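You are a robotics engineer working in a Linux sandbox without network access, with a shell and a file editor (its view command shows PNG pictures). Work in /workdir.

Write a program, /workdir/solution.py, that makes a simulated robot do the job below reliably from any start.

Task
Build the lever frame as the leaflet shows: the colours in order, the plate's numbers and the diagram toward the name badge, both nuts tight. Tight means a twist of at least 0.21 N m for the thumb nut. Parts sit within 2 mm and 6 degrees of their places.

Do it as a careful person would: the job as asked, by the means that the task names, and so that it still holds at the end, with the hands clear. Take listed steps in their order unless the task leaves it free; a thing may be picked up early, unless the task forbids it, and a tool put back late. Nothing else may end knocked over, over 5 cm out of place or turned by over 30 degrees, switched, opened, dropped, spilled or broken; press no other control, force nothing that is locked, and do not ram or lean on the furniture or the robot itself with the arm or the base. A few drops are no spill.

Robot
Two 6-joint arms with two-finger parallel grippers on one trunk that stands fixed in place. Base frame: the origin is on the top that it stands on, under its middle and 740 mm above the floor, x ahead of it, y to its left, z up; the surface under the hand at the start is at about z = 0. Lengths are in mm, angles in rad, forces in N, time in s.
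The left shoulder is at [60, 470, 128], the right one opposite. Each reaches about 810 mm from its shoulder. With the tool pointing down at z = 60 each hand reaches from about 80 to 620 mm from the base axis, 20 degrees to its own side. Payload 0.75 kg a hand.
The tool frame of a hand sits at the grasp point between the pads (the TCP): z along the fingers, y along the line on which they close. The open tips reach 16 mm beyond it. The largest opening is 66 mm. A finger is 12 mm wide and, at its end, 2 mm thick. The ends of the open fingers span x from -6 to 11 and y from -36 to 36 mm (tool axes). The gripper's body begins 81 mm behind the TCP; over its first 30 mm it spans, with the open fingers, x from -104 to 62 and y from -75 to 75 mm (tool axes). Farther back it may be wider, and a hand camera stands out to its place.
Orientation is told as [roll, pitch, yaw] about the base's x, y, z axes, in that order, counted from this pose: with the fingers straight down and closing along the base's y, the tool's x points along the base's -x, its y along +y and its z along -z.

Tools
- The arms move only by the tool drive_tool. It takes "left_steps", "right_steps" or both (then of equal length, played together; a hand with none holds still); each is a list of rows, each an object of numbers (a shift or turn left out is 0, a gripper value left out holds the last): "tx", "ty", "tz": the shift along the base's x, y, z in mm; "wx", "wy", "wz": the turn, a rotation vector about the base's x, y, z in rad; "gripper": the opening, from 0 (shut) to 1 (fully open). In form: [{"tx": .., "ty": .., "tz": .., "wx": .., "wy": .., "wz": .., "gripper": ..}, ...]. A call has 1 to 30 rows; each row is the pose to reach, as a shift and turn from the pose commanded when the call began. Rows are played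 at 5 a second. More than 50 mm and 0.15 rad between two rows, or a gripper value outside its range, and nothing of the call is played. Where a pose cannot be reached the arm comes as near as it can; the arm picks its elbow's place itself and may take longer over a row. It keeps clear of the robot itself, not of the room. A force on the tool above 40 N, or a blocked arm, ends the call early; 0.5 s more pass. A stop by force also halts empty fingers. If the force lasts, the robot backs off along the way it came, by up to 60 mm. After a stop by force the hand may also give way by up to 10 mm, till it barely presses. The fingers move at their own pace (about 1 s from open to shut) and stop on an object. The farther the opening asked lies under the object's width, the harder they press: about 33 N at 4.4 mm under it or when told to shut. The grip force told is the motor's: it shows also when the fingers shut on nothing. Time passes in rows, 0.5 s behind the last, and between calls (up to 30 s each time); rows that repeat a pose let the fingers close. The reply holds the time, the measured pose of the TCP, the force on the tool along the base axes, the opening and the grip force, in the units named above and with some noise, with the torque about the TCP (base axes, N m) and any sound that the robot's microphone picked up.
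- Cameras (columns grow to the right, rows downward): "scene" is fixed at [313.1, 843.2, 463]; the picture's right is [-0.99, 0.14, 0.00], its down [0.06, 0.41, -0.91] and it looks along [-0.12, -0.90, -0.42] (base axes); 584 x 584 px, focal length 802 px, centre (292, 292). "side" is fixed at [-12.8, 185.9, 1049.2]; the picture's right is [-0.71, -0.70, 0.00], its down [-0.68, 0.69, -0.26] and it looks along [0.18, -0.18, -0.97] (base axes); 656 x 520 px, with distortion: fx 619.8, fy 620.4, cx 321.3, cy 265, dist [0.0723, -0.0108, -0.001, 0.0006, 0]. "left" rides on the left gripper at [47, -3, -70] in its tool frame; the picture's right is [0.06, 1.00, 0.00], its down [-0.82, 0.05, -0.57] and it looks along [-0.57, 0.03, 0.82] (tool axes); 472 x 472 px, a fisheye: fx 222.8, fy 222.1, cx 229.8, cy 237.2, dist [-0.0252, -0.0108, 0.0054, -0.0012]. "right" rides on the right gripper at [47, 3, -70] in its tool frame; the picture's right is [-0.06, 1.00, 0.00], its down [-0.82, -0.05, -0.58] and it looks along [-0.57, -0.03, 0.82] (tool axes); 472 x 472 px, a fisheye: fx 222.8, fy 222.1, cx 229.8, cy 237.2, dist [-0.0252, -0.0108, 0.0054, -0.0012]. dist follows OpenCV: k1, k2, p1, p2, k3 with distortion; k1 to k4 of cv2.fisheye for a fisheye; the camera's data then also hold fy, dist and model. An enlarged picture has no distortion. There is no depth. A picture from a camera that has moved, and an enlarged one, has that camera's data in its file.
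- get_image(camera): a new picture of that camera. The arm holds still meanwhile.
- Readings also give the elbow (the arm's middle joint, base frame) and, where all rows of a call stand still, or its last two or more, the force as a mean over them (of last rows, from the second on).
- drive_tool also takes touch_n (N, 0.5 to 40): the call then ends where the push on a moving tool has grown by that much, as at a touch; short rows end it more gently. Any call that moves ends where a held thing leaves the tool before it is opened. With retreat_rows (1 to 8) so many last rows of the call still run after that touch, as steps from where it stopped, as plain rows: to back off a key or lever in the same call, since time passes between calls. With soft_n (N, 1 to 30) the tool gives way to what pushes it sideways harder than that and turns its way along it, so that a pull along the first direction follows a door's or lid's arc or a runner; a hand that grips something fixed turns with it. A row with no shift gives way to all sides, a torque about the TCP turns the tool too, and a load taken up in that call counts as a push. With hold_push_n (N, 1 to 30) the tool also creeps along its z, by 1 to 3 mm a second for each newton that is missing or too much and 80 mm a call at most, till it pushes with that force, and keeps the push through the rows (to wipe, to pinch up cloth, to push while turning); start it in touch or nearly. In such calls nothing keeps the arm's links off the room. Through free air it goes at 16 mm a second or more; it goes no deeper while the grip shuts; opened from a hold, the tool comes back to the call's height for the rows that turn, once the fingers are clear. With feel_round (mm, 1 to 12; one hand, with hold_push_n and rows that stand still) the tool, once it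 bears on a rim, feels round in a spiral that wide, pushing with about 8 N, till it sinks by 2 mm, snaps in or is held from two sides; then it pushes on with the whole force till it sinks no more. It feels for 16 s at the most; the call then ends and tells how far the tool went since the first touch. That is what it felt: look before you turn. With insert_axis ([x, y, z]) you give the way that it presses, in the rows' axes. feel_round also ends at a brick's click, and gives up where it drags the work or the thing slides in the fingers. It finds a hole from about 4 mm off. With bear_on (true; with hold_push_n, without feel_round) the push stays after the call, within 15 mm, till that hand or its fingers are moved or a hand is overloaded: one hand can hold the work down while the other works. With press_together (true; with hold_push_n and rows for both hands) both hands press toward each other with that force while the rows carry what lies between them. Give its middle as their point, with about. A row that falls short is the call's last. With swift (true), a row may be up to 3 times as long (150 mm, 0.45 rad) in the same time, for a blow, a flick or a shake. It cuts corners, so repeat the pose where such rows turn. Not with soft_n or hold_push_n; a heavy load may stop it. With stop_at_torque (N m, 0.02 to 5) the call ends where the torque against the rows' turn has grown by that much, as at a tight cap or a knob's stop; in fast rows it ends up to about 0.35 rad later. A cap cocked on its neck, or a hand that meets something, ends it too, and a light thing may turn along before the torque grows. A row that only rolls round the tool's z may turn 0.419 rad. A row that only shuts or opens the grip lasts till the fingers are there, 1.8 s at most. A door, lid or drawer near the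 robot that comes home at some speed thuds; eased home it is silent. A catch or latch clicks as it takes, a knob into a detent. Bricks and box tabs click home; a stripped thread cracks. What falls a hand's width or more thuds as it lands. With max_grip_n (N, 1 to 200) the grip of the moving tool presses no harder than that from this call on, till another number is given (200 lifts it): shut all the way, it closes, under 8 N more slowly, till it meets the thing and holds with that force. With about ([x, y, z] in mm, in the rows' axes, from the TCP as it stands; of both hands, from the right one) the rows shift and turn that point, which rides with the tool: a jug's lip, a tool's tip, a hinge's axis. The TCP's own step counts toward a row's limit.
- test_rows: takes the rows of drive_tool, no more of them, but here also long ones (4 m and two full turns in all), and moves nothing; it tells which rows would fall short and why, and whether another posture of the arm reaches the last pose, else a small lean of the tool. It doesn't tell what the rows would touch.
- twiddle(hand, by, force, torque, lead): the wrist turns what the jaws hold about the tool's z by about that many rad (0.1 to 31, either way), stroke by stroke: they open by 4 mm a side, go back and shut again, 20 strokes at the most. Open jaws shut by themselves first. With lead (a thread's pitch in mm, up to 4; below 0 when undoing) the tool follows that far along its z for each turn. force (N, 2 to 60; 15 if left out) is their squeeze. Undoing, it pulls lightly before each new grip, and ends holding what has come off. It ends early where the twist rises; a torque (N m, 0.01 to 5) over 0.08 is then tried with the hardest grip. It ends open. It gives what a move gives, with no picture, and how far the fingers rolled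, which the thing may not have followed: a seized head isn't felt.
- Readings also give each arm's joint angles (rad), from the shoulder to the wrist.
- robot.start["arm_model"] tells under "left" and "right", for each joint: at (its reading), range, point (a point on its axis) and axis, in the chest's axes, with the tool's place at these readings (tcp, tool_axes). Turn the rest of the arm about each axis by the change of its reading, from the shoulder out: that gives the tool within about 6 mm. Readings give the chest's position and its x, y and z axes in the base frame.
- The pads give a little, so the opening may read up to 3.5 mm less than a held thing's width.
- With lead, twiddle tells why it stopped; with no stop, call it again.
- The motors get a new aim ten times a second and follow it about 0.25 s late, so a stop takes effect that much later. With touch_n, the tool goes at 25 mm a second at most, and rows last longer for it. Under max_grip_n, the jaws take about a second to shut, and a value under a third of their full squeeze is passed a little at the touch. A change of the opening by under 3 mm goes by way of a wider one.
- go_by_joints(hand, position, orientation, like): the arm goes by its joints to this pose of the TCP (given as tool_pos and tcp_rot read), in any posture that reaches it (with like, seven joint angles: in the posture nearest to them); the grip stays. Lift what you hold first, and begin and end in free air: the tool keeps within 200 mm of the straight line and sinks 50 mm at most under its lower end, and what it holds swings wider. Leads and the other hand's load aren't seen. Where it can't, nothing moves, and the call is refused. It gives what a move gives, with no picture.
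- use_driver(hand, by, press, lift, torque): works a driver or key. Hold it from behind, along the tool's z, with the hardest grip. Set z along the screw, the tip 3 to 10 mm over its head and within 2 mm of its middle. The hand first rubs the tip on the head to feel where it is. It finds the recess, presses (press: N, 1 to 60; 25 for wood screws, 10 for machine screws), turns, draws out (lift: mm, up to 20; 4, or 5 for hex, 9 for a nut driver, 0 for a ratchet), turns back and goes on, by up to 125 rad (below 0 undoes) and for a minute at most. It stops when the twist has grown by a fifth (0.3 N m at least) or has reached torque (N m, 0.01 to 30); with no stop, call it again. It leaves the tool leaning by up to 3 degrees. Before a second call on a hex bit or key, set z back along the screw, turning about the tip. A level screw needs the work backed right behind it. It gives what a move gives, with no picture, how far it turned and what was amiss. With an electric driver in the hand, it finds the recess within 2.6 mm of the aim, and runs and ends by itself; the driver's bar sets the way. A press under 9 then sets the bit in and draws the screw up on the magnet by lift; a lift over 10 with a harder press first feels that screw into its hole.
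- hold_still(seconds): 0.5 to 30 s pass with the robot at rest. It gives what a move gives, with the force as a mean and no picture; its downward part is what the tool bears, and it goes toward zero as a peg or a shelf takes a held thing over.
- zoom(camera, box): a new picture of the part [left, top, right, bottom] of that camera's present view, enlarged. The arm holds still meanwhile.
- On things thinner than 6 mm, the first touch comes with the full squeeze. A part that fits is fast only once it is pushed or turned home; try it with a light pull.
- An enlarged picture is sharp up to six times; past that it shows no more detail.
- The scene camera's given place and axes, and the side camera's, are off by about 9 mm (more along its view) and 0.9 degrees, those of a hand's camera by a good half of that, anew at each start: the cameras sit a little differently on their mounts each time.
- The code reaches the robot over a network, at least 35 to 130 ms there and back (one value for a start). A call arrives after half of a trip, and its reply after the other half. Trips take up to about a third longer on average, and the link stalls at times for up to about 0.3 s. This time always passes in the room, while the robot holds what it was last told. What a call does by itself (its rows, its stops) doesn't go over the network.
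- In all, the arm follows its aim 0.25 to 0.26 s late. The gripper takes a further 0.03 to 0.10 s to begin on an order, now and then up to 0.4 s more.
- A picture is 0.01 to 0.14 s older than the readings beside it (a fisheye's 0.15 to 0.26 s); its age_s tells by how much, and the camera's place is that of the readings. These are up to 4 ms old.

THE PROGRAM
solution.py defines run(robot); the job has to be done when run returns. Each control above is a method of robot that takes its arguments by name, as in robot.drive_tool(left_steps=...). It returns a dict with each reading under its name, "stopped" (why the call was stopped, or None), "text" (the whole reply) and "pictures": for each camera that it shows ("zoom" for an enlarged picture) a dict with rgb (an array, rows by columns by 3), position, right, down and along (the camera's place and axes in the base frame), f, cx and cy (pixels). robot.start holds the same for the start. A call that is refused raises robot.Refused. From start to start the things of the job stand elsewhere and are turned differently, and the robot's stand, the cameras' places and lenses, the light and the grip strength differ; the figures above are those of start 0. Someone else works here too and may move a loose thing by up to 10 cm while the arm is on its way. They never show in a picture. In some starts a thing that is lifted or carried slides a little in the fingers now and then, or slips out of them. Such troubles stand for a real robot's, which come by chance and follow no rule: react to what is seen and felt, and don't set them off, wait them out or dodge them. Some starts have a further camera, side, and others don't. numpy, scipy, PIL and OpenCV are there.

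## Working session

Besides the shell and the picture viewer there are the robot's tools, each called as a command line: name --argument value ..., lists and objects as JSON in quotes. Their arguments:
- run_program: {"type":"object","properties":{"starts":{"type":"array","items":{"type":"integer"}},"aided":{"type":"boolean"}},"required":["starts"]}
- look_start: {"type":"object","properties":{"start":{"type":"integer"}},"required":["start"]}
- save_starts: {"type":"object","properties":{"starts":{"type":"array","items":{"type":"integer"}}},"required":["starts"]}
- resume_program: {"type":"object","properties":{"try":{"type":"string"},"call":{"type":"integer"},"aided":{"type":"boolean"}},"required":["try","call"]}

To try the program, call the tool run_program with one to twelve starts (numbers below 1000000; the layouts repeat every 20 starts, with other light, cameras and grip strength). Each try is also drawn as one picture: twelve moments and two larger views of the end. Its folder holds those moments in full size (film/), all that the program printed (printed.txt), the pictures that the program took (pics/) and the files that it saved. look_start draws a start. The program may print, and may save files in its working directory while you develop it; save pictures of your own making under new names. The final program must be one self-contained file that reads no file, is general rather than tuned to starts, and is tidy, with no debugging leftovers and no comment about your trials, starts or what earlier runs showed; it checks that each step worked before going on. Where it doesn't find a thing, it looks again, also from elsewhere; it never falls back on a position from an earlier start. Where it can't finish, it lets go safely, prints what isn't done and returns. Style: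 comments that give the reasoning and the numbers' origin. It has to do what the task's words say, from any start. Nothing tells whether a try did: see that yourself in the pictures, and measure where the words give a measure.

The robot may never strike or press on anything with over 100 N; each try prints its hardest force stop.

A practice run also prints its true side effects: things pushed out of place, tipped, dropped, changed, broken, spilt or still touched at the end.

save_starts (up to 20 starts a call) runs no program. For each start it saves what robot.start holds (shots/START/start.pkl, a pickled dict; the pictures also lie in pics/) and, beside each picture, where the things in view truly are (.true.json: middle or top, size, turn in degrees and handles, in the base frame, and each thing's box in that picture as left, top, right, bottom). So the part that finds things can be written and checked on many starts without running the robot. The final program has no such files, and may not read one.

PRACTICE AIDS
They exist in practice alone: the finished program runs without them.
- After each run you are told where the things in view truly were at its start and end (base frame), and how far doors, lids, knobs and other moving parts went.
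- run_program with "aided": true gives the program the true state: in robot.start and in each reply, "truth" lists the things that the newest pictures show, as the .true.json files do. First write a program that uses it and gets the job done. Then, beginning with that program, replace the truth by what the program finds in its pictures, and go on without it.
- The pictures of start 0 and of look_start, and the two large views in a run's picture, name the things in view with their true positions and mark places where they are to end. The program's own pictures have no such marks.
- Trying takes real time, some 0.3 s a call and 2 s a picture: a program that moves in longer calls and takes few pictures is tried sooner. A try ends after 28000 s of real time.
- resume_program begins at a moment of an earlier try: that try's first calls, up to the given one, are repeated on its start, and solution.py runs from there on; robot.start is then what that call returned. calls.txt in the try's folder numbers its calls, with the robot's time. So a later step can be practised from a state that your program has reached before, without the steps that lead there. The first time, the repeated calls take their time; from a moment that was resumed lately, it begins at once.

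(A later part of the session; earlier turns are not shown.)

```bash
cd /workdir; cat src/p6_handle.py
```

```text
# ----------------------------------------------------------------------------------------------
# Taking a part, however it has come to lie, and getting over mishaps
# ----------------------------------------------------------------------------------------------

TWELVE = np.arange(12) * np.pi / 6
# The hold for fitting a shape: the tool's pose in its axes, and its width between the fingers.
HOLDS = {
    LEVER: (hand_at(0, PAD_X - 2, 97, QUARTER), 6),
    PILLAR: (hand_at(PAD_X, 0, TIPS + 12), 18),
    # Off its middle, so that the camera comes down beyond the last lever.
    PLATE: (hand_at(55, 0, TIPS - 6, np.pi), 50),
    NUT: (hand_at(PAD_X, 0, TIPS + 2.5), 29),
    # It hangs from its middle; the hand leans, or the wrist would not reach as far as the groove.
    DIAGRAM: (pose((15, 0, DIAGRAM_TOP - 4), (0, 0.5, 0)) @ hand_at(0, 0, 0, np.pi), 5)}
# Where else the fingertips can take a shape: a point of it, and each yaw with the width there.
PINCHES = {
    LEVER: ((0, -2, 55), [(0, 11), (QUARTER, 6), (np.pi, 11), (-QUARTER, 6)]),
    PILLAR: ((0, 0, 22), [(yaw, 18) for yaw in TWELVE]),
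    PLATE: ((0, 0, 3), [(0, 50), (np.pi, 50)]),
    NUT: ((0, 0, 9), [(yaw, 29) for yaw in TWELVE]),
    DIAGRAM: ((0, 0, DIAGRAM_TOP - 15), [(0, 5), (np.pi, 5)])}
# How a part that cannot be stood up at once is laid on the table.
TOPPLED = {LEVER: [pose((-17 * s, 0, 8.9), (0, s * QUARTER, 0)) for s in (1, -1)]
           + [pose((0, 17 * s, 21.8), (s * QUARTER, 0, 0)) for s in (1, -1)],
           PILLAR: [pose((-17, 0, 8.95), (0, QUARTER, 0))],
           NUT: [pose((-9, 0, 14.5), (0, QUARTER, 0)), pose((0, 0, NUT_TOP), (np.pi, 0, 0))]}
# Spots on the bare strip of table between the robot and the work; both hands reach the first ones.
SPARE_SPOTS = [(165, 15), (150, -50), (150, 80), (135, 150), (135, -100), (110, 210), (110, -170),
               (110, 280), (110, -250), (95, 100), (95, -70)]


def holds(shape):
    tool, width = HOLDS[shape]
    return [(standing(0, 0, 0, yaw) @ tool, width) for yaw in (TWELVE if shape in ROUND_SHAPES else [0])]


def pinches(shape, leans):
    """Makeshift holds, with the hand at these leans and the tips 5 mm beyond the point."""
    point, sides = PINCHES[shape]
    tool = hand_at(PAD_X, 0, TIPS - 5)
    # Fingers that come from the side of a lever's foot take it higher up, so as to miss its block.
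    higher = 40 * (shape is LEVER) * np.maximum(np.abs(leans) - QUARTER, 0)
    return [(standing(*point, yaw) @ pose((0, 0, z), (0, lean, 0)) @ tool, width)
            for yaw, width in sides for lean, z in zip(leans, higher)]


@functools.cache
def grasps_by_rank(shape):
    """First the holds for fitting. Then those that can stand the part on the table: at 0.8 rad the
    hand leans as much on taking a lying part as on standing it up. Last, those that only move it,
    or lay a nut that is upside down on its side without the hand's cameras meeting the table."""
    standing_up = [pinch for pinch in pinches(shape, (0.1, -0.1, 0.35, -0.35, 0.8, -0.8, 0.92, -0.92))
                   if headroom(pose((-200, 0, 0)) @ pinch[0]) > 2]
    others = pinches(shape, (1.25, -1.25, QUARTER, -QUARTER, 1.95, -1.95, 2.22, 2.35, -2.35, -2.48))
    if shape is PLATE:                          # its ends may stick out from a tight spot
        others = [(pose((x, 0, 0)) @ pinch, width) for x in (-112, 112) for pinch, width in standing_up]
    return holds(shape), standing_up, others


def sinking(shape, place, tool, width):
    """How deep the fingertips would go into the table or board that a shape lies on, if it does."""
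    floor = heights(shape, place).min()
    tips = corners(tool, span(5, PAD_X), span(width / 2), [TIPS])
    return floor - tips[:, 2].min() if floor < PLATE_REST - 6 else -np.inf


class Handling(Watch):
    def worth(self, arm, tool, gap, part, least):
        """How handy this pose of the hand is; -inf if it leans too far or has less room than least."""
        if tool[2, 2] > -0.55 or abs(tool[2, 1]) > 0.4:
            return -np.inf
        room = self.room(arm, tool, gap, (part, self.other(arm)))       # that one will step aside
        if room <= least:
            return -np.inf
        return min(room, 12) - 3 * abs(roll_of(tool)) - 8 * tool[2, 2] - 30 * abs(tool[2, 1])

    def choose(self, arm, part, place, grasps, least=-3):
        """The handiest of these grasps of a part at place, with its width and the fingers' opening.

        The hand may seem to graze things by 3 mm, since its shape is drawn that much too large."""
        if part.shape is PLATE:                 # but its edge is too thin for a finger that is held up
            least = max(least, 2)
        # The fingers open 22 mm wider than the part; in a tight spot, as between two levers, 10 mm.
        for spare, room in ((22, max(least, 1)), (10, least)):
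            options = []
            for grasp, width in grasps:
                tool, opening = place @ grasp, min(width + spare, WIDEST)
                tool = raised(tool, max(0, sinking(part.shape, place, tool, width)))
                if all(apart(tool, other, None, 10) for other in self.spoiled):
                    options.append((self.worth(arm, tool, opening, part, room), tool, width, opening))
            for worth, tool, width, opening in sorted(options, key=lambda option: -option[0]):
                if worth > -np.inf and arm.reaches(tool) and arm.reaches(raised(tool, 50)):
                    return inverse(place) @ tool, width, opening
        return None

    def take(self, arm, part, ranks=3):
        """Picks a part up with the best grasp there is, with this hand if it can, and returns which."""
        places = [part.pose]
        if part.shape is PILLAR and tilt_of(part.pose) > 1:             # its two ends are alike
            places.append(part.pose @ pose((0, 0, PILLAR_TOP), (np.pi, 0, 0)))
        for rank, grasps in enumerate(grasps_by_rank(part.shape)[:ranks]):
            # A hand that is only to hand the plate on takes it by its middle, where it balances.
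            hands = [arm] if rank == 0 and part.shape is PLATE else [arm, self.other(arm)]
            for hand, place in itertools.product(hands, places):
                choice = self.choose(hand, part, place, grasps)
                if choice:
                    part.pose = place
                    self.grasp(hand, part, *choice)
                    here = hand.pose
                    hand.move(raised(here, 16), pace=6, rest=0)     # gently off its peg or rim
                    hand.move(self.in_the_clear(hand, raised(here, 32), hand.gap), pace=20)
                    return hand
        return None

    def grasp(self, arm, part, grasp, width, opening):
        self.park(self.other(arm))
        over = heights(part.shape, part.pose).max() - apply(part.pose @ grasp, (0, 0, TIPS))[2]
        self.travel(arm, self.in_the_clear(arm, raised(part.pose @ grasp, over + 18), opening), opening)
        if self.glance(arm, part).support <= 0.55:
            self.miss(part, "is not where it was")
        tool = part.pose @ grasp
        # Tips that may meet what the part lies on take aim above it, and go down gently.
        gently = tilt_of(part.pose) > 0.02 or sinking(part.shape, part.pose, tool, width) > -2
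        aim = raised(tool, 6 * gently)
        self.spoiled += [tool] * int(gently)
        arm.move(raised(tool, arm.pose[2, 3] - tool[2, 3]), aim, pace=12)
        arm.settle(aim, 0.9)
        if gently:
            arm.move(tool, touching=True, pace=2)
            arm.settle(tool, 1.5, height=12, turn=0.1, tries=2)
        arm.grip(0)
        say('gap', arm.gap, np.round(xyzw(inverse(tool) @ arm.pose), 1))
        if not width - 3.5 < arm.gap < width + 2:           # the pads give by up to 3.5 mm
            self.miss(part, f"is {width} mm wide, but the fingers closed to {arm.gap:.0f} mm")
        part.width, part.origin = arm.gap, part.pose
        self.spoiled.clear()
        part.goes_with(arm)
        # The fingers draw the part into their middle.
        part.local[1, 3] -= apply(part.local, apply(grasp, (0, 0, TIPS)))[1]

    def hold(self, arm):
        """The tool's pose in the axes of the part that it holds."""
        part = self.load(arm)
        grasp = inverse(part.local)
        if part.shape in ROUND_SHAPES:          # however a round part is turned, the hand is not
            grasp = standing(0, 0, 0, -roll_of(grasp)) @ grasp
        return grasp

    def let_go(self, arm, wider, rise):
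        self.load(arm).goes_with(None)
        arm.grip(min(arm.gap + wider, WIDEST))
        if rise:
            arm.move(raised(arm.pose, rise), pace=12)

    def spare_place(self, arm, taker, spots):
        """Where to put the held part, upright if it can be, so that taker gets a better hold of it."""
        part = self.load(arm)
        fitting, standing_up, _ = grasps_by_rank(part.shape)
        rests = [(np.eye(4), fitting)]
        rests += [(rest, standing_up) for rest in [np.eye(4)] + TOPPLED.get(part.shape, [])]
        grasp = self.hold(arm)
        for rest, wanted in rests:
            if part.shape in ROUND_SHAPES and abs(rest[2, 2]) < 0.5:    # it lies on any of its sides
                rest = min((rest @ standing(0, 0, 0, yaw) for yaw in TWELVE), key=lambda m: (m @ grasp)[2, 2])
            for spot in spots:
                places = [standing(*spot, 0, yaw) @ rest for yaw in TWELVE]
                places = [place for place in places if apart(place, part.origin, part.shape, 12)]
                options = [(self.worth(arm, raised(place @ grasp, 8), arm.gap + 16, None, 7), place)
                           for place in places]
                for worth, place in sorted(options, key=lambda option: -option[0]):
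                    if worth > -np.inf and arm.reaches(place @ grasp):
                        part.carrier, local = None, part.local
                        fits = not taker or self.choose(taker, part, place, wanted, 4)
                        part.carrier, part.local = arm, local
                        if fits and self.way(arm, raised(place @ grasp, 35), arm.gap, 6):
                            return place
                        if fits:
                            break
        raise Trouble(f"there is no room to put the {part.name} down")

    def set_down(self, arm, taker, spots=SPARE_SPOTS):
        """With no taker the part is only to be got rid of, and goes down by touch instead of by sight."""
        part = self.load(arm)
        self.park(self.other(arm))
        place = self.spare_place(arm, taker, spots)

        def at(z):
            return raised(place, z) @ self.hold(arm)

        self.travel(arm, at(35))
        if taker:
            self.sight(arm)
            arm.move(at(5), pace=12)
            arm.settle(at(5), 2, tries=2)
        for z in [-1.5] if taker else range(27, -2, -4):
            arm.move(at(z), touching=True, pace=2)
            if arm.pose[2, 3] > at(z)[2, 3] + 4:
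                break
        top = heights(part.shape, place).max() - apply(arm.pose, (0, 0, TIPS))[2]
        self.let_go(arm, 16, max(top, 0) + 25)
        part.pose = pose((*(part.pose - place)[:2, 3], 0)) @ place
        if part.fell or tilt_of(place) > 0.1:   # it may have rolled or toppled
            self.forget(part, fell=True)

    def turn_over(self, plate):
        """Pinched lightly at one end, the plate swings in the fingers. So it is lifted, carried
        hanging to the bare strip, and laid down on its other face. Returns whether it could be."""
        def held(end, yaw, swing):
            return standing(124 * end, 0, 2, yaw) @ pose(turn=(0, swing, 0)) @ hand_at(PAD_X, 0, TIPS - 2)

        def free(arm, tool):
            return arm.reaches(tool) and self.room(arm, tool, WIDEST, (plate, self.other(arm))) > 0

        others = [(part.shape, part.pose) for part in self.known if part is not plate] + [(TRUNK, np.eye(4))]
        places = [standing(*spot, 2, yaw) for spot in SPARE_SPOTS for yaw in (-QUARTER, QUARTER)]
        places = [place for place in places if all(clearance(PLATE, place, *other) > 10 for other in others)]
        for place, arm, end, yaw in itertools.product(places, self.arms[::-1], (1, -1), (0, np.pi)):
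            # The hand comes down in an arc round the plate's foot, 260 mm from the pads.
            arc = [place @ pose((260 * end * (np.sin(a) - 1), 0, 260 * np.cos(a))) @ held(end, yaw, 0)
                   for a in np.linspace(0, QUARTER, 16)]
            if all(free(arm, tool) for tool in [raised(arc[0], 25)] + arc[::5]):
                choice = self.choose(arm, plate, plate.pose, [(held(end, yaw, np.pi), 50)])
                if choice and free(arm, raised(plate.pose @ choice[0], 290)):
                    break
        else:
            return False
        self.grasp(arm, plate, *choice)
        try:
            arm.play([arm.aim], 0, squeeze=8)
            arm.move(hand_at(*raised(arm.pose, 290)[:3, 3], roll_of(arm.pose)), pace=12)
            plate.local = inverse(held(end, yaw, end * np.cos(yaw) * QUARTER))
            self.travel(arm, raised(arc[0], 25))
            arm.move(arc[0], pace=6)
            arm.move(*arc, touching=True, pace=15)
            plate.pose = place
        finally:
            self.let_go(arm, 16, 30)
            self.forget(plate, fell=True)
        return True

    def pull_clear(self, plate):
        """Within 25 mm of the base, the levers keep the open hand from the plate. So the shut fingers
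        lean back, dip into a slot, and drag it toward the robot. Returns whether they did."""
        place, pull = inverse(self.base.pose) @ plate.pose, pose((-40, 0, 0))
        others = [(part.shape, part.pose) for part in self.known if part not in (plate, self.base)]
        if (place[1, 3] > -55 or abs(place[2, 2]) < 0.7 or clearance(PLATE, place, BASE, np.eye(4)) > 25
                or any(clearance(PLATE, pull @ plate.pose, *other) < 3 for other in others)):
            return False

        def stroke(x, lean):
            """Its two ends. The hand stands up as it goes, which keeps it off the robot's column."""
            slot = corners(plate.pose, [x], span(12), (0, PLATE_TOP))
            tips = standing(*slot.mean(0)[:2], 0.5, wrap(yaw_of(plate.pose) + QUARTER, np.pi))
            ends = (raised(tips, slot[:, 2].min()), lean), (pull @ tips, lean - 0.25)
            return [end @ pose(turn=(0, -angle, 0)) @ hand_at(PAD_X, 0, TIPS) for end, angle in ends]

        for x, lean, arm in itertools.product(sorted(SOCKET_X, key=abs), (0.38, 0.5), self.arms):
            ends = [raised(end, z) for end in stroke(x, lean) for z in (35, 5)]
            if all(arm.reaches(end) and self.room(arm, end, 0, (plate, self.other(arm))) > 3 for end in ends):
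                self.park(self.other(arm))
                self.travel(arm, ends[0], 0)
                if self.glance(arm, plate).support > 0.55:
                    dipped, pulled = stroke(x, lean)
                    arm.move(raised(dipped, 14), pace=10)
                    arm.settle(raised(dipped, 14), 1)
                    arm.move(dipped, touching=True, pace=2, rest=2)
                    say('dipped', np.round(xyzw(inverse(dipped) @ arm.pose), 1), arm.force)
                    arm.move(pulled, touching=True, pace=3)
                    arm.move(raised(arm.pose, 40), pace=10)
                self.forget(plate, fell=True)
                return True
        return False

    def loose_neighbours(self, part, within):
        """The parts near this one that are neither held nor fitted, the nearest first."""
        def distance(other):
            return clearance(part.shape, part.pose, other.shape, other.pose)

        return sorted((other for other in self.known if other.carrier is None
                       and other not in (part, self.base) and distance(other) < within), key=distance)

    def make_way(self, arm, part):
        """The hand is 160 mm wide, so to get at a part among others it puts the nearest one aside."""
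        self.spoiled.clear()
        if part.shape is PLATE and self.pull_clear(part):
            return
        spots = sorted(SPARE_SPOTS, key=lambda spot: -np.linalg.norm(spot - part.pose[:2, 3]))
        for other in self.loose_neighbours(part, 110):
            hand = other.shape is not PLATE and self.take(arm, other, ranks=1)
            if hand:
                self.set_down(hand, hand, spots)
                if tilt_of(part.pose) > 0.1:    # it may have leaned on that one
                    self.forget(part)
                return
        self.miss(part, "lies where no hand can get at it")

    def fetch(self, arm, part):
        """Gets the part into this hand, in the hold for fitting it. If it lies out of the hand's
        reach, as the left stud's parts do, or has toppled, it goes by way of the table."""
        for _ in range(9):
            if part.carrier is arm:
                off = difference(self.hold(arm), HOLDS[part.shape][0])
                if np.linalg.norm(off[:3]) < 20 and np.linalg.norm(off[3:]) < 0.2:
                    return self.park(self.other(arm))
            for hand in self.arms:
                if self.load(hand):
                    self.set_down(hand, arm if part.carrier is hand else hand)
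            self.find([part])
            upside_down = part.shape is PLATE and tilt_of(part.pose) > 2.5
            if not (self.turn_over(part) if upside_down else self.take(arm, part)):
                self.make_way(arm, part)
            elif upside_down:
                self.check_levers()
        raise Trouble(f"the {arm.side} hand gets no good hold of the {part.name}")

    def free_fingers(self, arm):
        """Notes what has become of the hand's load, and backs the hand off, open if it is empty."""
        arm.note(self.robot.hold_still(seconds=0.5))
        load = self.load(arm)
        if load and arm.gap < 1.5:
            self.forget(load, fell=True)
        elif load and abs(arm.gap - load.width) > 3:
            load.fell = True
        if not self.load(arm) and arm.gap < WIDEST - 10:
            arm.grip(arm.gap + 10)
        self.back_off(arm)

    def recover(self, part):
        """After a mishap with this part: frees the hands, and looks at what may have moved."""
        for arm in sorted(self.arms, key=lambda arm: not self.load(arm)):
            self.free_fingers(arm)
        if self.base not in self.known:
            self.find_base()
        for arm in self.arms:
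            if self.load(arm) and self.load(arm).fell:
                self.set_down(arm, None)
        # What fell may have knocked others over, and the stop for it comes some 130 mm late.
        near = [] if part.carrier else self.loose_neighbours(part, 200 if part.fell else 80)
        for arm, _ in itertools.islice(self.lookouts(part.pose[:2, 3]), bool(near)):
            for other in near:
                if 0 < self.glance(arm, other).support <= 0.4:
                    self.forget(other, part.fell)
        self.find([part], self.parts)
        self.check_levers()
```

```bash
cd /workdir; cat src/p1_geom.py
```

```text
import collections
import contextlib
import functools
import itertools

import cv2
import numpy as np
from scipy.linalg import eigvalsh
from scipy.optimize import least_squares
from scipy.sparse.csgraph import dijkstra
from scipy.spatial.transform import Rotation

# ----------------------------------------------------------------------------------------------
# Poses (4 x 4 matrices, mm)
# ----------------------------------------------------------------------------------------------


def unit(v):
    return v / np.linalg.norm(v, axis=-1, keepdims=True)


def pose(shift=(0, 0, 0), turn=(0, 0, 0)):
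    """A turn (rotation vector) followed by a shift."""
    m = np.eye(4)
    m[:3, :3] = cv2.Rodrigues(np.array(turn, float))[0]
    m[:3, 3] = shift
    return m


def standing(x, y, z, yaw=0.0):
    return pose((x, y, z), (0, 0, yaw))


def inverse(m):
    out = np.eye(4)
    out[:3, :3] = m[:3, :3].T
    out[:3, 3] = -m[:3, :3].T @ m[:3, 3]
    return out


def apply(m, points):
    return np.asarray(points, float) @ m[:3, :3].T + m[:3, 3]


def turn_of(m):
    r = m[:3, :3]
    axis = np.array([r[2, 1] - r[1, 2], r[0, 2] - r[2, 0], r[1, 0] - r[0, 1]]) / 2
    sine, cosine = np.linalg.norm(axis), (np.trace(r) - 1) / 2
    if cosine < -0.99:
        return cv2.Rodrigues(np.ascontiguousarray(r))[0].ravel()
    return axis * np.arctan2(sine, cosine) / sine if sine > 1e-12 else axis


def difference(a, b):
    """The shift and the turn, in outer axes, that lead from pose b to pose a."""
    return np.r_[a[:3, 3] - b[:3, 3], turn_of(a @ inverse(b))]


def moved(m, step):
    """The inverse of difference: pose m shifted, and turned about its own origin."""
    out = pose(turn=step[3:]) @ m
    out[:3, 3] = m[:3, 3] + step[:3]
    return out


def raised(m, height):
    return pose((0, 0, height)) @ m


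def yaw_of(m):
    return np.arctan2(m[1, 0], m[0, 0])


def tilt_of(m):
    return np.arccos(np.clip(m[2, 2], -1, 1))


def wrap(angle, period=2 * np.pi):
    return (angle + period / 2) % period - period / 2


def from_axes(x, y, z, origin):
    u, _, v = np.linalg.svd(np.array([x, y, z], float).T)
    m = pose(origin)
    m[:3, :3] = u @ v
    return m


# ----------------------------------------------------------------------------------------------
# Shapes: the edges that a camera sees of a thing, and the solids that hide what lies behind it
# ----------------------------------------------------------------------------------------------

class Shape:
    def __init__(self, spacing):
        self.spacing = spacing                 # mm between two samples on an edge
        self.points = np.zeros((0, 3))
        self.tangents = np.zeros((0, 3))
        self.tubes = []                        # round bodies, whose outline depends on the view
        self.solids = np.zeros((0, 6, 4))      # six planes each; inside, n . p + d < 0
        self.hull = np.zeros((0, 3))           # points on the solids' edges, to measure clearance

    def middle(self):
        return self.hull.mean(0)

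    def reach(self):
        """How far it reaches from each of the three axes through its middle."""
        out = np.abs(self.hull - self.middle).max(0)
        return np.sqrt(out @ out - out ** 2)

    def core(self):
        """Spots that show its colour. They lie inside it, so as to stay on it if its pose is off."""
        return (self.hull + self.middle) / 2

    def add(self, points, tangents):
        self.points = np.vstack([self.points, points])
        self.tangents = np.vstack([self.tangents, tangents])

    def edge(self, a, b, sparse=1):
        a, b = np.array(a, float), np.array(b, float)
        length = np.linalg.norm(b - a)
        n = max(1, round(length / self.spacing / sparse))
        end = min(0.2, 1.0 / length)           # corners are blurred, so samples keep off them
        t = end + (1 - 2 * end) * (np.arange(n) + 0.5) / n
        self.add(a + t[:, None] * (b - a), np.tile((b - a) / length, (n, 1)))

    def rectangle(self, x, y, z, sparse=1):
        for i in (0, 1):
            self.edge((x[0], y[i], z), (x[1], y[i], z), sparse)
            self.edge((x[i], y[0], z), (x[i], y[1], z), sparse)

    def front(self, x, y, z):
        """An upright rectangle that faces along y."""
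        self.posts(x, [y], z)
        for height in z:
            self.edge((x[0], y, height), (x[1], y, height))

    def posts(self, x, y, z):
        for a in x:
            for b in y:
                self.edge((a, b, z[0]), (a, b, z[1]))

    def solid(self, x, y, z, x_top=None, y_top=None):
        """A box, or a tapering one if its far end spans x_top and y_top."""
        planes = [(0, 0, -1, z[0]), (0, 0, 1, -z[1])]
        for axis, low, high in ((0, x, x_top or x), (1, y, y_top or y)):
            for i, sign in ((0, -1), (1, 1)):
                slope = (high[i] - low[i]) / (z[1] - z[0])
                plane = np.array([0, 0, -slope, slope * z[0] - low[i]])
                plane[axis] = 1
                planes.append(sign * plane / np.hypot(1, slope))
        self.solids = np.concatenate([self.solids, [planes]])
        ends = ((x, y, z[0]), (x_top or x, y_top or y, z[1]))
        ends = np.array([[(u[i], v[j], w) for i, j in ((0, 0), (0, 1), (1, 1), (1, 0))] for u, v, w in ends])
        for a, b in zip(np.vstack([*ends, ends[0]]), np.vstack([*np.roll(ends, 1, 1), ends[1]])):
            self.hull = np.vstack([self.hull, np.linspace(a, b, 2 + int(np.linalg.norm(b - a) / 15))])
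        self.hull = np.unique(self.hull.round(3), axis=0)

    def box(self, x, y, z, foot=True, sparse=1):
        self.rectangle(x, y, z[1], sparse)
        self.posts(x, y, z)
        if foot:
            self.rectangle(x, y, z[0], sparse)
        self.solid(x, y, z)

    def ring(self, x, y, z, radius):
        n = max(12, round(2 * np.pi * radius / self.spacing))
        a = np.arange(n) * 2 * np.pi / n
        out = np.c_[np.cos(a), np.sin(a), 0 * a]
        self.add([x, y, z] + radius * out, np.c_[-out[:, 1], out[:, 0], 0 * a])

    def round_solid(self, x, y, z, radius):
        """Squares with their corners on the circle stand in for a cylinder."""
        for a in np.arange(4) * np.pi / 8:
            square = Shape(1)
            side = (-0.707 * radius, 0.707 * radius)
            square.solid(side, side, z)
            self.solids = np.concatenate([self.solids, square.solids_at(standing(x, y, 0, a))])
            self.hull = np.vstack([self.hull, apply(standing(x, y, 0, a), square.hull)])

    def tube(self, x, y, z, radius, radius_top=None):
        self.tubes.append((x, y, z, (radius, radius_top or radius)))

    def solids_at(self, place):
        return self.solids @ inverse(place)

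    def samples(self, eye):
        """Points on the edges and the edges' directions, for an eye at this place."""
        points, tangents = [self.points], [self.tangents]
        for x, y, z, radii in self.tubes:
            # The outline lies where planes through the eye touch; seen end-on, a tube has none.
            taper = (radii[1] - radii[0]) / (z[1] - z[0])
            cosine = (radii[0] + taper * (eye[2] - z[0])) / max(np.hypot(eye[0] - x, eye[1] - y), 1e-6)
            aside = np.arccos(cosine) if abs(cosine) < 0.77 else np.nan
            n = max(2, round((z[1] - z[0]) / self.spacing))
            for a in np.arctan2(eye[1] - y, eye[0] - x) + np.array([-aside, aside]):
                low, high = np.c_[x + np.cos(a) * np.array(radii), y + np.sin(a) * np.array(radii), z]
                points.append(low + (np.arange(n)[:, None] + 0.5) / n * (high - low))
                tangents.append(np.tile(unit(high - low), (n, 1)))
        return np.vstack(points), np.vstack(tangents)


def hidden(eye, points, solids):
    """Which points lie behind a solid. Solids shrink by 0.15 mm so as not to hide their own edges."""
    if not len(solids):
        return np.zeros(len(points), bool)
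    start = (solids[..., :3] @ eye + solids[..., 3] + 0.15)[..., None]
    rate = solids[..., :3] @ (points - eye).T
    t = -start / np.where(np.abs(rate) < 1e-9, 1e-9, rate)
    enters = np.where(rate < 0, t, 0).max(1)
    leaves = np.where(rate >= 0, t, 1).min(1)
    return (enters < leaves).any(0)


def clearance(shape, place, other, other_place):
    """The gap between two shapes; below zero they cut into each other."""
    between = inverse(other_place) @ place
    gaps = []
    for points, body in ((apply(between, shape.hull), other), (apply(inverse(between), other.hull), shape)):
        # Only the points nearest to the box round the body can matter.
        out = np.maximum(body.hull.min(0) - points, points - body.hull.max(0)).max(1)
        near = points[out < 30]
        if not len(near):
            gaps.append(out.min())
        else:
            beyond = body.solids[..., :3] @ near.T + body.solids[..., 3:]
            gaps.append((np.linalg.norm(beyond.clip(0), axis=1) + beyond.max(1).clip(max=0)).min())
    return min(gaps)


def span(half, middle=0.0):
    return (middle - half, middle + half)


# The kit, measured in enlarged pictures. Every part has its origin under its middle, x along the
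# row of levers (from number 1 to number 6), y away from the name badge and z up.
SLAB_TOP, GRID_TOP, GROOVE_TOP, STUD_TOP = 18.0, 30.0, 32.0, 72.0
ROW_Y, GROOVE_Y, STUD_X = -18.0, 44.0, 122.0
SOCKET_X = [30.0 * (i - 2.5) for i in range(6)]
BLOCK_TOP, STEM_TOP, LEVER_TOP = 34.4, 92.5, 121.0
PILLAR_TOP, PLATE_TOP, NUT_TOP, DIAGRAM_TOP = 34.5, 5.0, 14.0, 108.0
BOARD_TOP, PLATE_REST = 6.0, 18.0
# Heights in the finished frame.
PLATE_Z = SLAB_TOP + PILLAR_TOP
NUT_Z = PLATE_Z + PLATE_TOP
HANDLE_TOP = SLAB_TOP + LEVER_TOP


def base_shape():
    s = Shape(5)
    # The slab's edges are rounded, which takes 0.5 mm off its outline.
    s.box(span(144.4), span(59.5), (0, SLAB_TOP - 0.4), foot=False, sparse=2)
    s.rectangle(span(144.9), span(60), 0.3, sparse=2)
    x, y, inner, z = span(94), span(28, ROW_Y), span(22.3, ROW_Y), (SLAB_TOP - 1, GRID_TOP)
    s.rectangle(x, y, GRID_TOP)
    s.rectangle(x, y, SLAB_TOP, sparse=2)
    s.solid(x, (y[0], inner[0]), z)
    s.solid(x, (inner[1], y[1]), z)
    bars = [x[0]]
    for middle in SOCKET_X:
        s.rectangle(span(9.33, middle), inner, GRID_TOP)
        bars += span(9.33, middle)
    for bar in zip(bars[::2], bars[1::2] + [x[1]]):
        s.solid(bar, y, z)
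    x, y, z = span(87.9), span(12, GROOVE_Y), (SLAB_TOP - 1, GROOVE_TOP)
    inner_x, inner_y = span(80.4), span(6.4, GROOVE_Y)
    s.rectangle(x, y, GROOVE_TOP, sparse=1.5)
    s.rectangle(inner_x, inner_y, GROOVE_TOP)
    s.solid(x, (y[0], inner_y[0]), z)
    s.solid(x, (inner_y[1], y[1]), z)
    s.solid((x[0], inner_x[0]), y, z)
    s.solid((inner_x[1], x[1]), y, z)
    for x in (-STUD_X, STUD_X):
        s.tube(x, ROW_Y, (SLAB_TOP + 6, STUD_TOP - 2), 3.95)
        s.ring(x, ROW_Y, STUD_TOP - 0.1, 2.96)
        s.round_solid(x, ROW_Y, (SLAB_TOP, STUD_TOP - 1.5), 3.95)
    return s


def lever_shape():
    """Block, stem and round handle; a brass tag on the front and the catch behind tell its way round."""
    s = Shape(2)
    s.box(span(8.9), span(21.85), (0.5, BLOCK_TOP))
    for x, low, high, z in ((2.98, (-8.3, 4.15), (-6.7, 2.3), (BLOCK_TOP, STEM_TOP)),
                            (2.04, (3.2, 5.1), (6.5, 8.4), (84, 111.6))):
        for side, i in itertools.product(span(x), (0, 1)):
            s.edge((side, low[i], z[0]), (side, high[i], z[1]), sparse=1.7)
        s.rectangle(span(x), high, z[1])
        s.solid(span(x), low, z, y_top=high)
    s.front(span(2.9), -7.8, (70.1, 84.6))
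    s.tube(0, -2.07, (95, 116), 2.63, 3.5)
    s.ring(0, -2.07, LEVER_TOP - 0.2, 2.1)
    s.solid(span(2.3), span(2.3, -2.07), (STEM_TOP, LEVER_TOP - 0.2))
    s.core = np.array([(x, y, z) for x in (-5, 0, 5) for y in np.linspace(-17, 17, 6) for z in (17, 29)]
                      + [(0, -2, z) for z in range(40, 86, 5)])         # the handle is of bare steel
    return s


def pillar_shape():
    s = Shape(1.5)
    s.ring(0, 0, PILLAR_TOP - 0.3, 8.9)
    s.ring(0, 0, PILLAR_TOP - 0.3, 4.65)
    s.ring(0, 0, 0.3, 8.95)
    s.tube(0, 0, (2, PILLAR_TOP - 2), 8.95)
    s.round_solid(0, 0, (0.3, PILLAR_TOP - 0.3), 8.9)
    return s


def plate_shape():
    s = Shape(4)
    s.box(span(135.85), span(24.8), (0, PLATE_TOP), sparse=2)
    for x in SOCKET_X:
        s.rectangle(span(5.15, x), span(11.95), PLATE_TOP)
    for x in (-STUD_X, STUD_X):
        s.ring(x, 0, PLATE_TOP, 4.75)
    s.rectangle(span(95), (-24, -14), PLATE_TOP + 0.5, sparse=2)        # the strip of numbers
    s.core = np.array([(x, y, 2.5) for x in (-105, -60, -30, 0, 30, 60, 105) for y in (-7, 2, 11, 19)])
    return s


def nut_shape():
    """Twelve flats, 29 mm across, two of them facing along y; under them is a narrow collar."""
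    s = Shape(2)
    for a in (np.arange(12) + 0.5) * np.pi / 6:
        for z in (4.5, NUT_TOP - 0.3):
            s.edge(*[(15 * np.cos(b), 15 * np.sin(b), z) for b in (a, a + np.pi / 6)])
    for z, radius in ((NUT_TOP - 0.3, 4.35), (0.3, 4.35), (0.3, 7.9)):
        s.ring(0, 0, z, radius)
    for z, radius in (((4.5, NUT_TOP - 0.3), 14.6), ((0.3, 4.5), 7.9)):
        s.tube(0, 0, z, radius)
        s.round_solid(0, 0, z, radius)
    return s


def diagram_shape():
    """A thin panel on a thicker foot, with a light card on its face."""
    s = Shape(5)
    s.box(span(79.2), span(2.45), (16, DIAGRAM_TOP), foot=False)
    s.box(span(79.9), span(5.9), (0, 16), sparse=2)
    s.front(span(75), -2.5, (18.6, 104))
    return s


def leaflet_shape():
    """In the robot's axes: it leans back behind the work, and is only ever in the way."""
    s = Shape(5)
    s.solid((390, 600), (-180, 280), (0, 266), x_top=(582, 600))
    return s


def trunk_shape():
    """The robot's column and its arms' feet. It keeps its hands off them, but not what they hold."""
    s = Shape(5)
    s.solid(span(50), span(50), (0, 400))
    for y in (-470, 470):
        s.solid(span(95, 60), span(95, y), (0, 72))
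        s.solid(span(50, 60), span(50, y), (72, 180))
    return s


def fingers_shape(gap):
    """In tool axes. The tips are 10 mm wide, lie 3.7 mm toward the camera and meet first."""
    s = Shape(1.2)
    for sign in (-1, 1):
        def y(out):
            return sign * (gap / 2 + out)
        s.edge((8.8, y(0), 16), (-1.4, y(0), 16))
        s.edge((8.8, y(1.2), 16), (15.5, y(11.5), -14), sparse=1.3)
        s.edge((-1.4, y(0), 16), (-15.7, y(3.9), -24), sparse=1.8)
        # The solids are a little larger than the fingers, whose blurred rim misleads as well.
        s.solid((-22, 21), sorted((y(4), y(22))), (-34, 17), (-2, 9.4), sorted((y(-0.6), y(1.8))))
        s.solid((-32, 27), sorted((y(4), y(34))), (-90, -30))
    s.solid((-42, 28), span(80), (-120, -80))
    return s


@functools.cache
def hand_shape(gap):
    """The whole hand, as the fixed cameras show it: fingers, rail, fisheye and a second camera."""
    s = fingers_shape(gap)
    s.solid((30, 66), span(14), (-92, -62))
    s.solid((-108, -30), span(27), (-140, -93))
    s.solid(span(35), span(35), (-200, -120))
    return s


BASE, LEVER, PILLAR = base_shape(), lever_shape(), pillar_shape()
PLATE, NUT, DIAGRAM = plate_shape(), nut_shape(), diagram_shape()
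LEAFLET, TRUNK = leaflet_shape(), trunk_shape()
ROUND_SHAPES = (PILLAR, NUT)
NOTHING = np.zeros((0, 6, 4))
```

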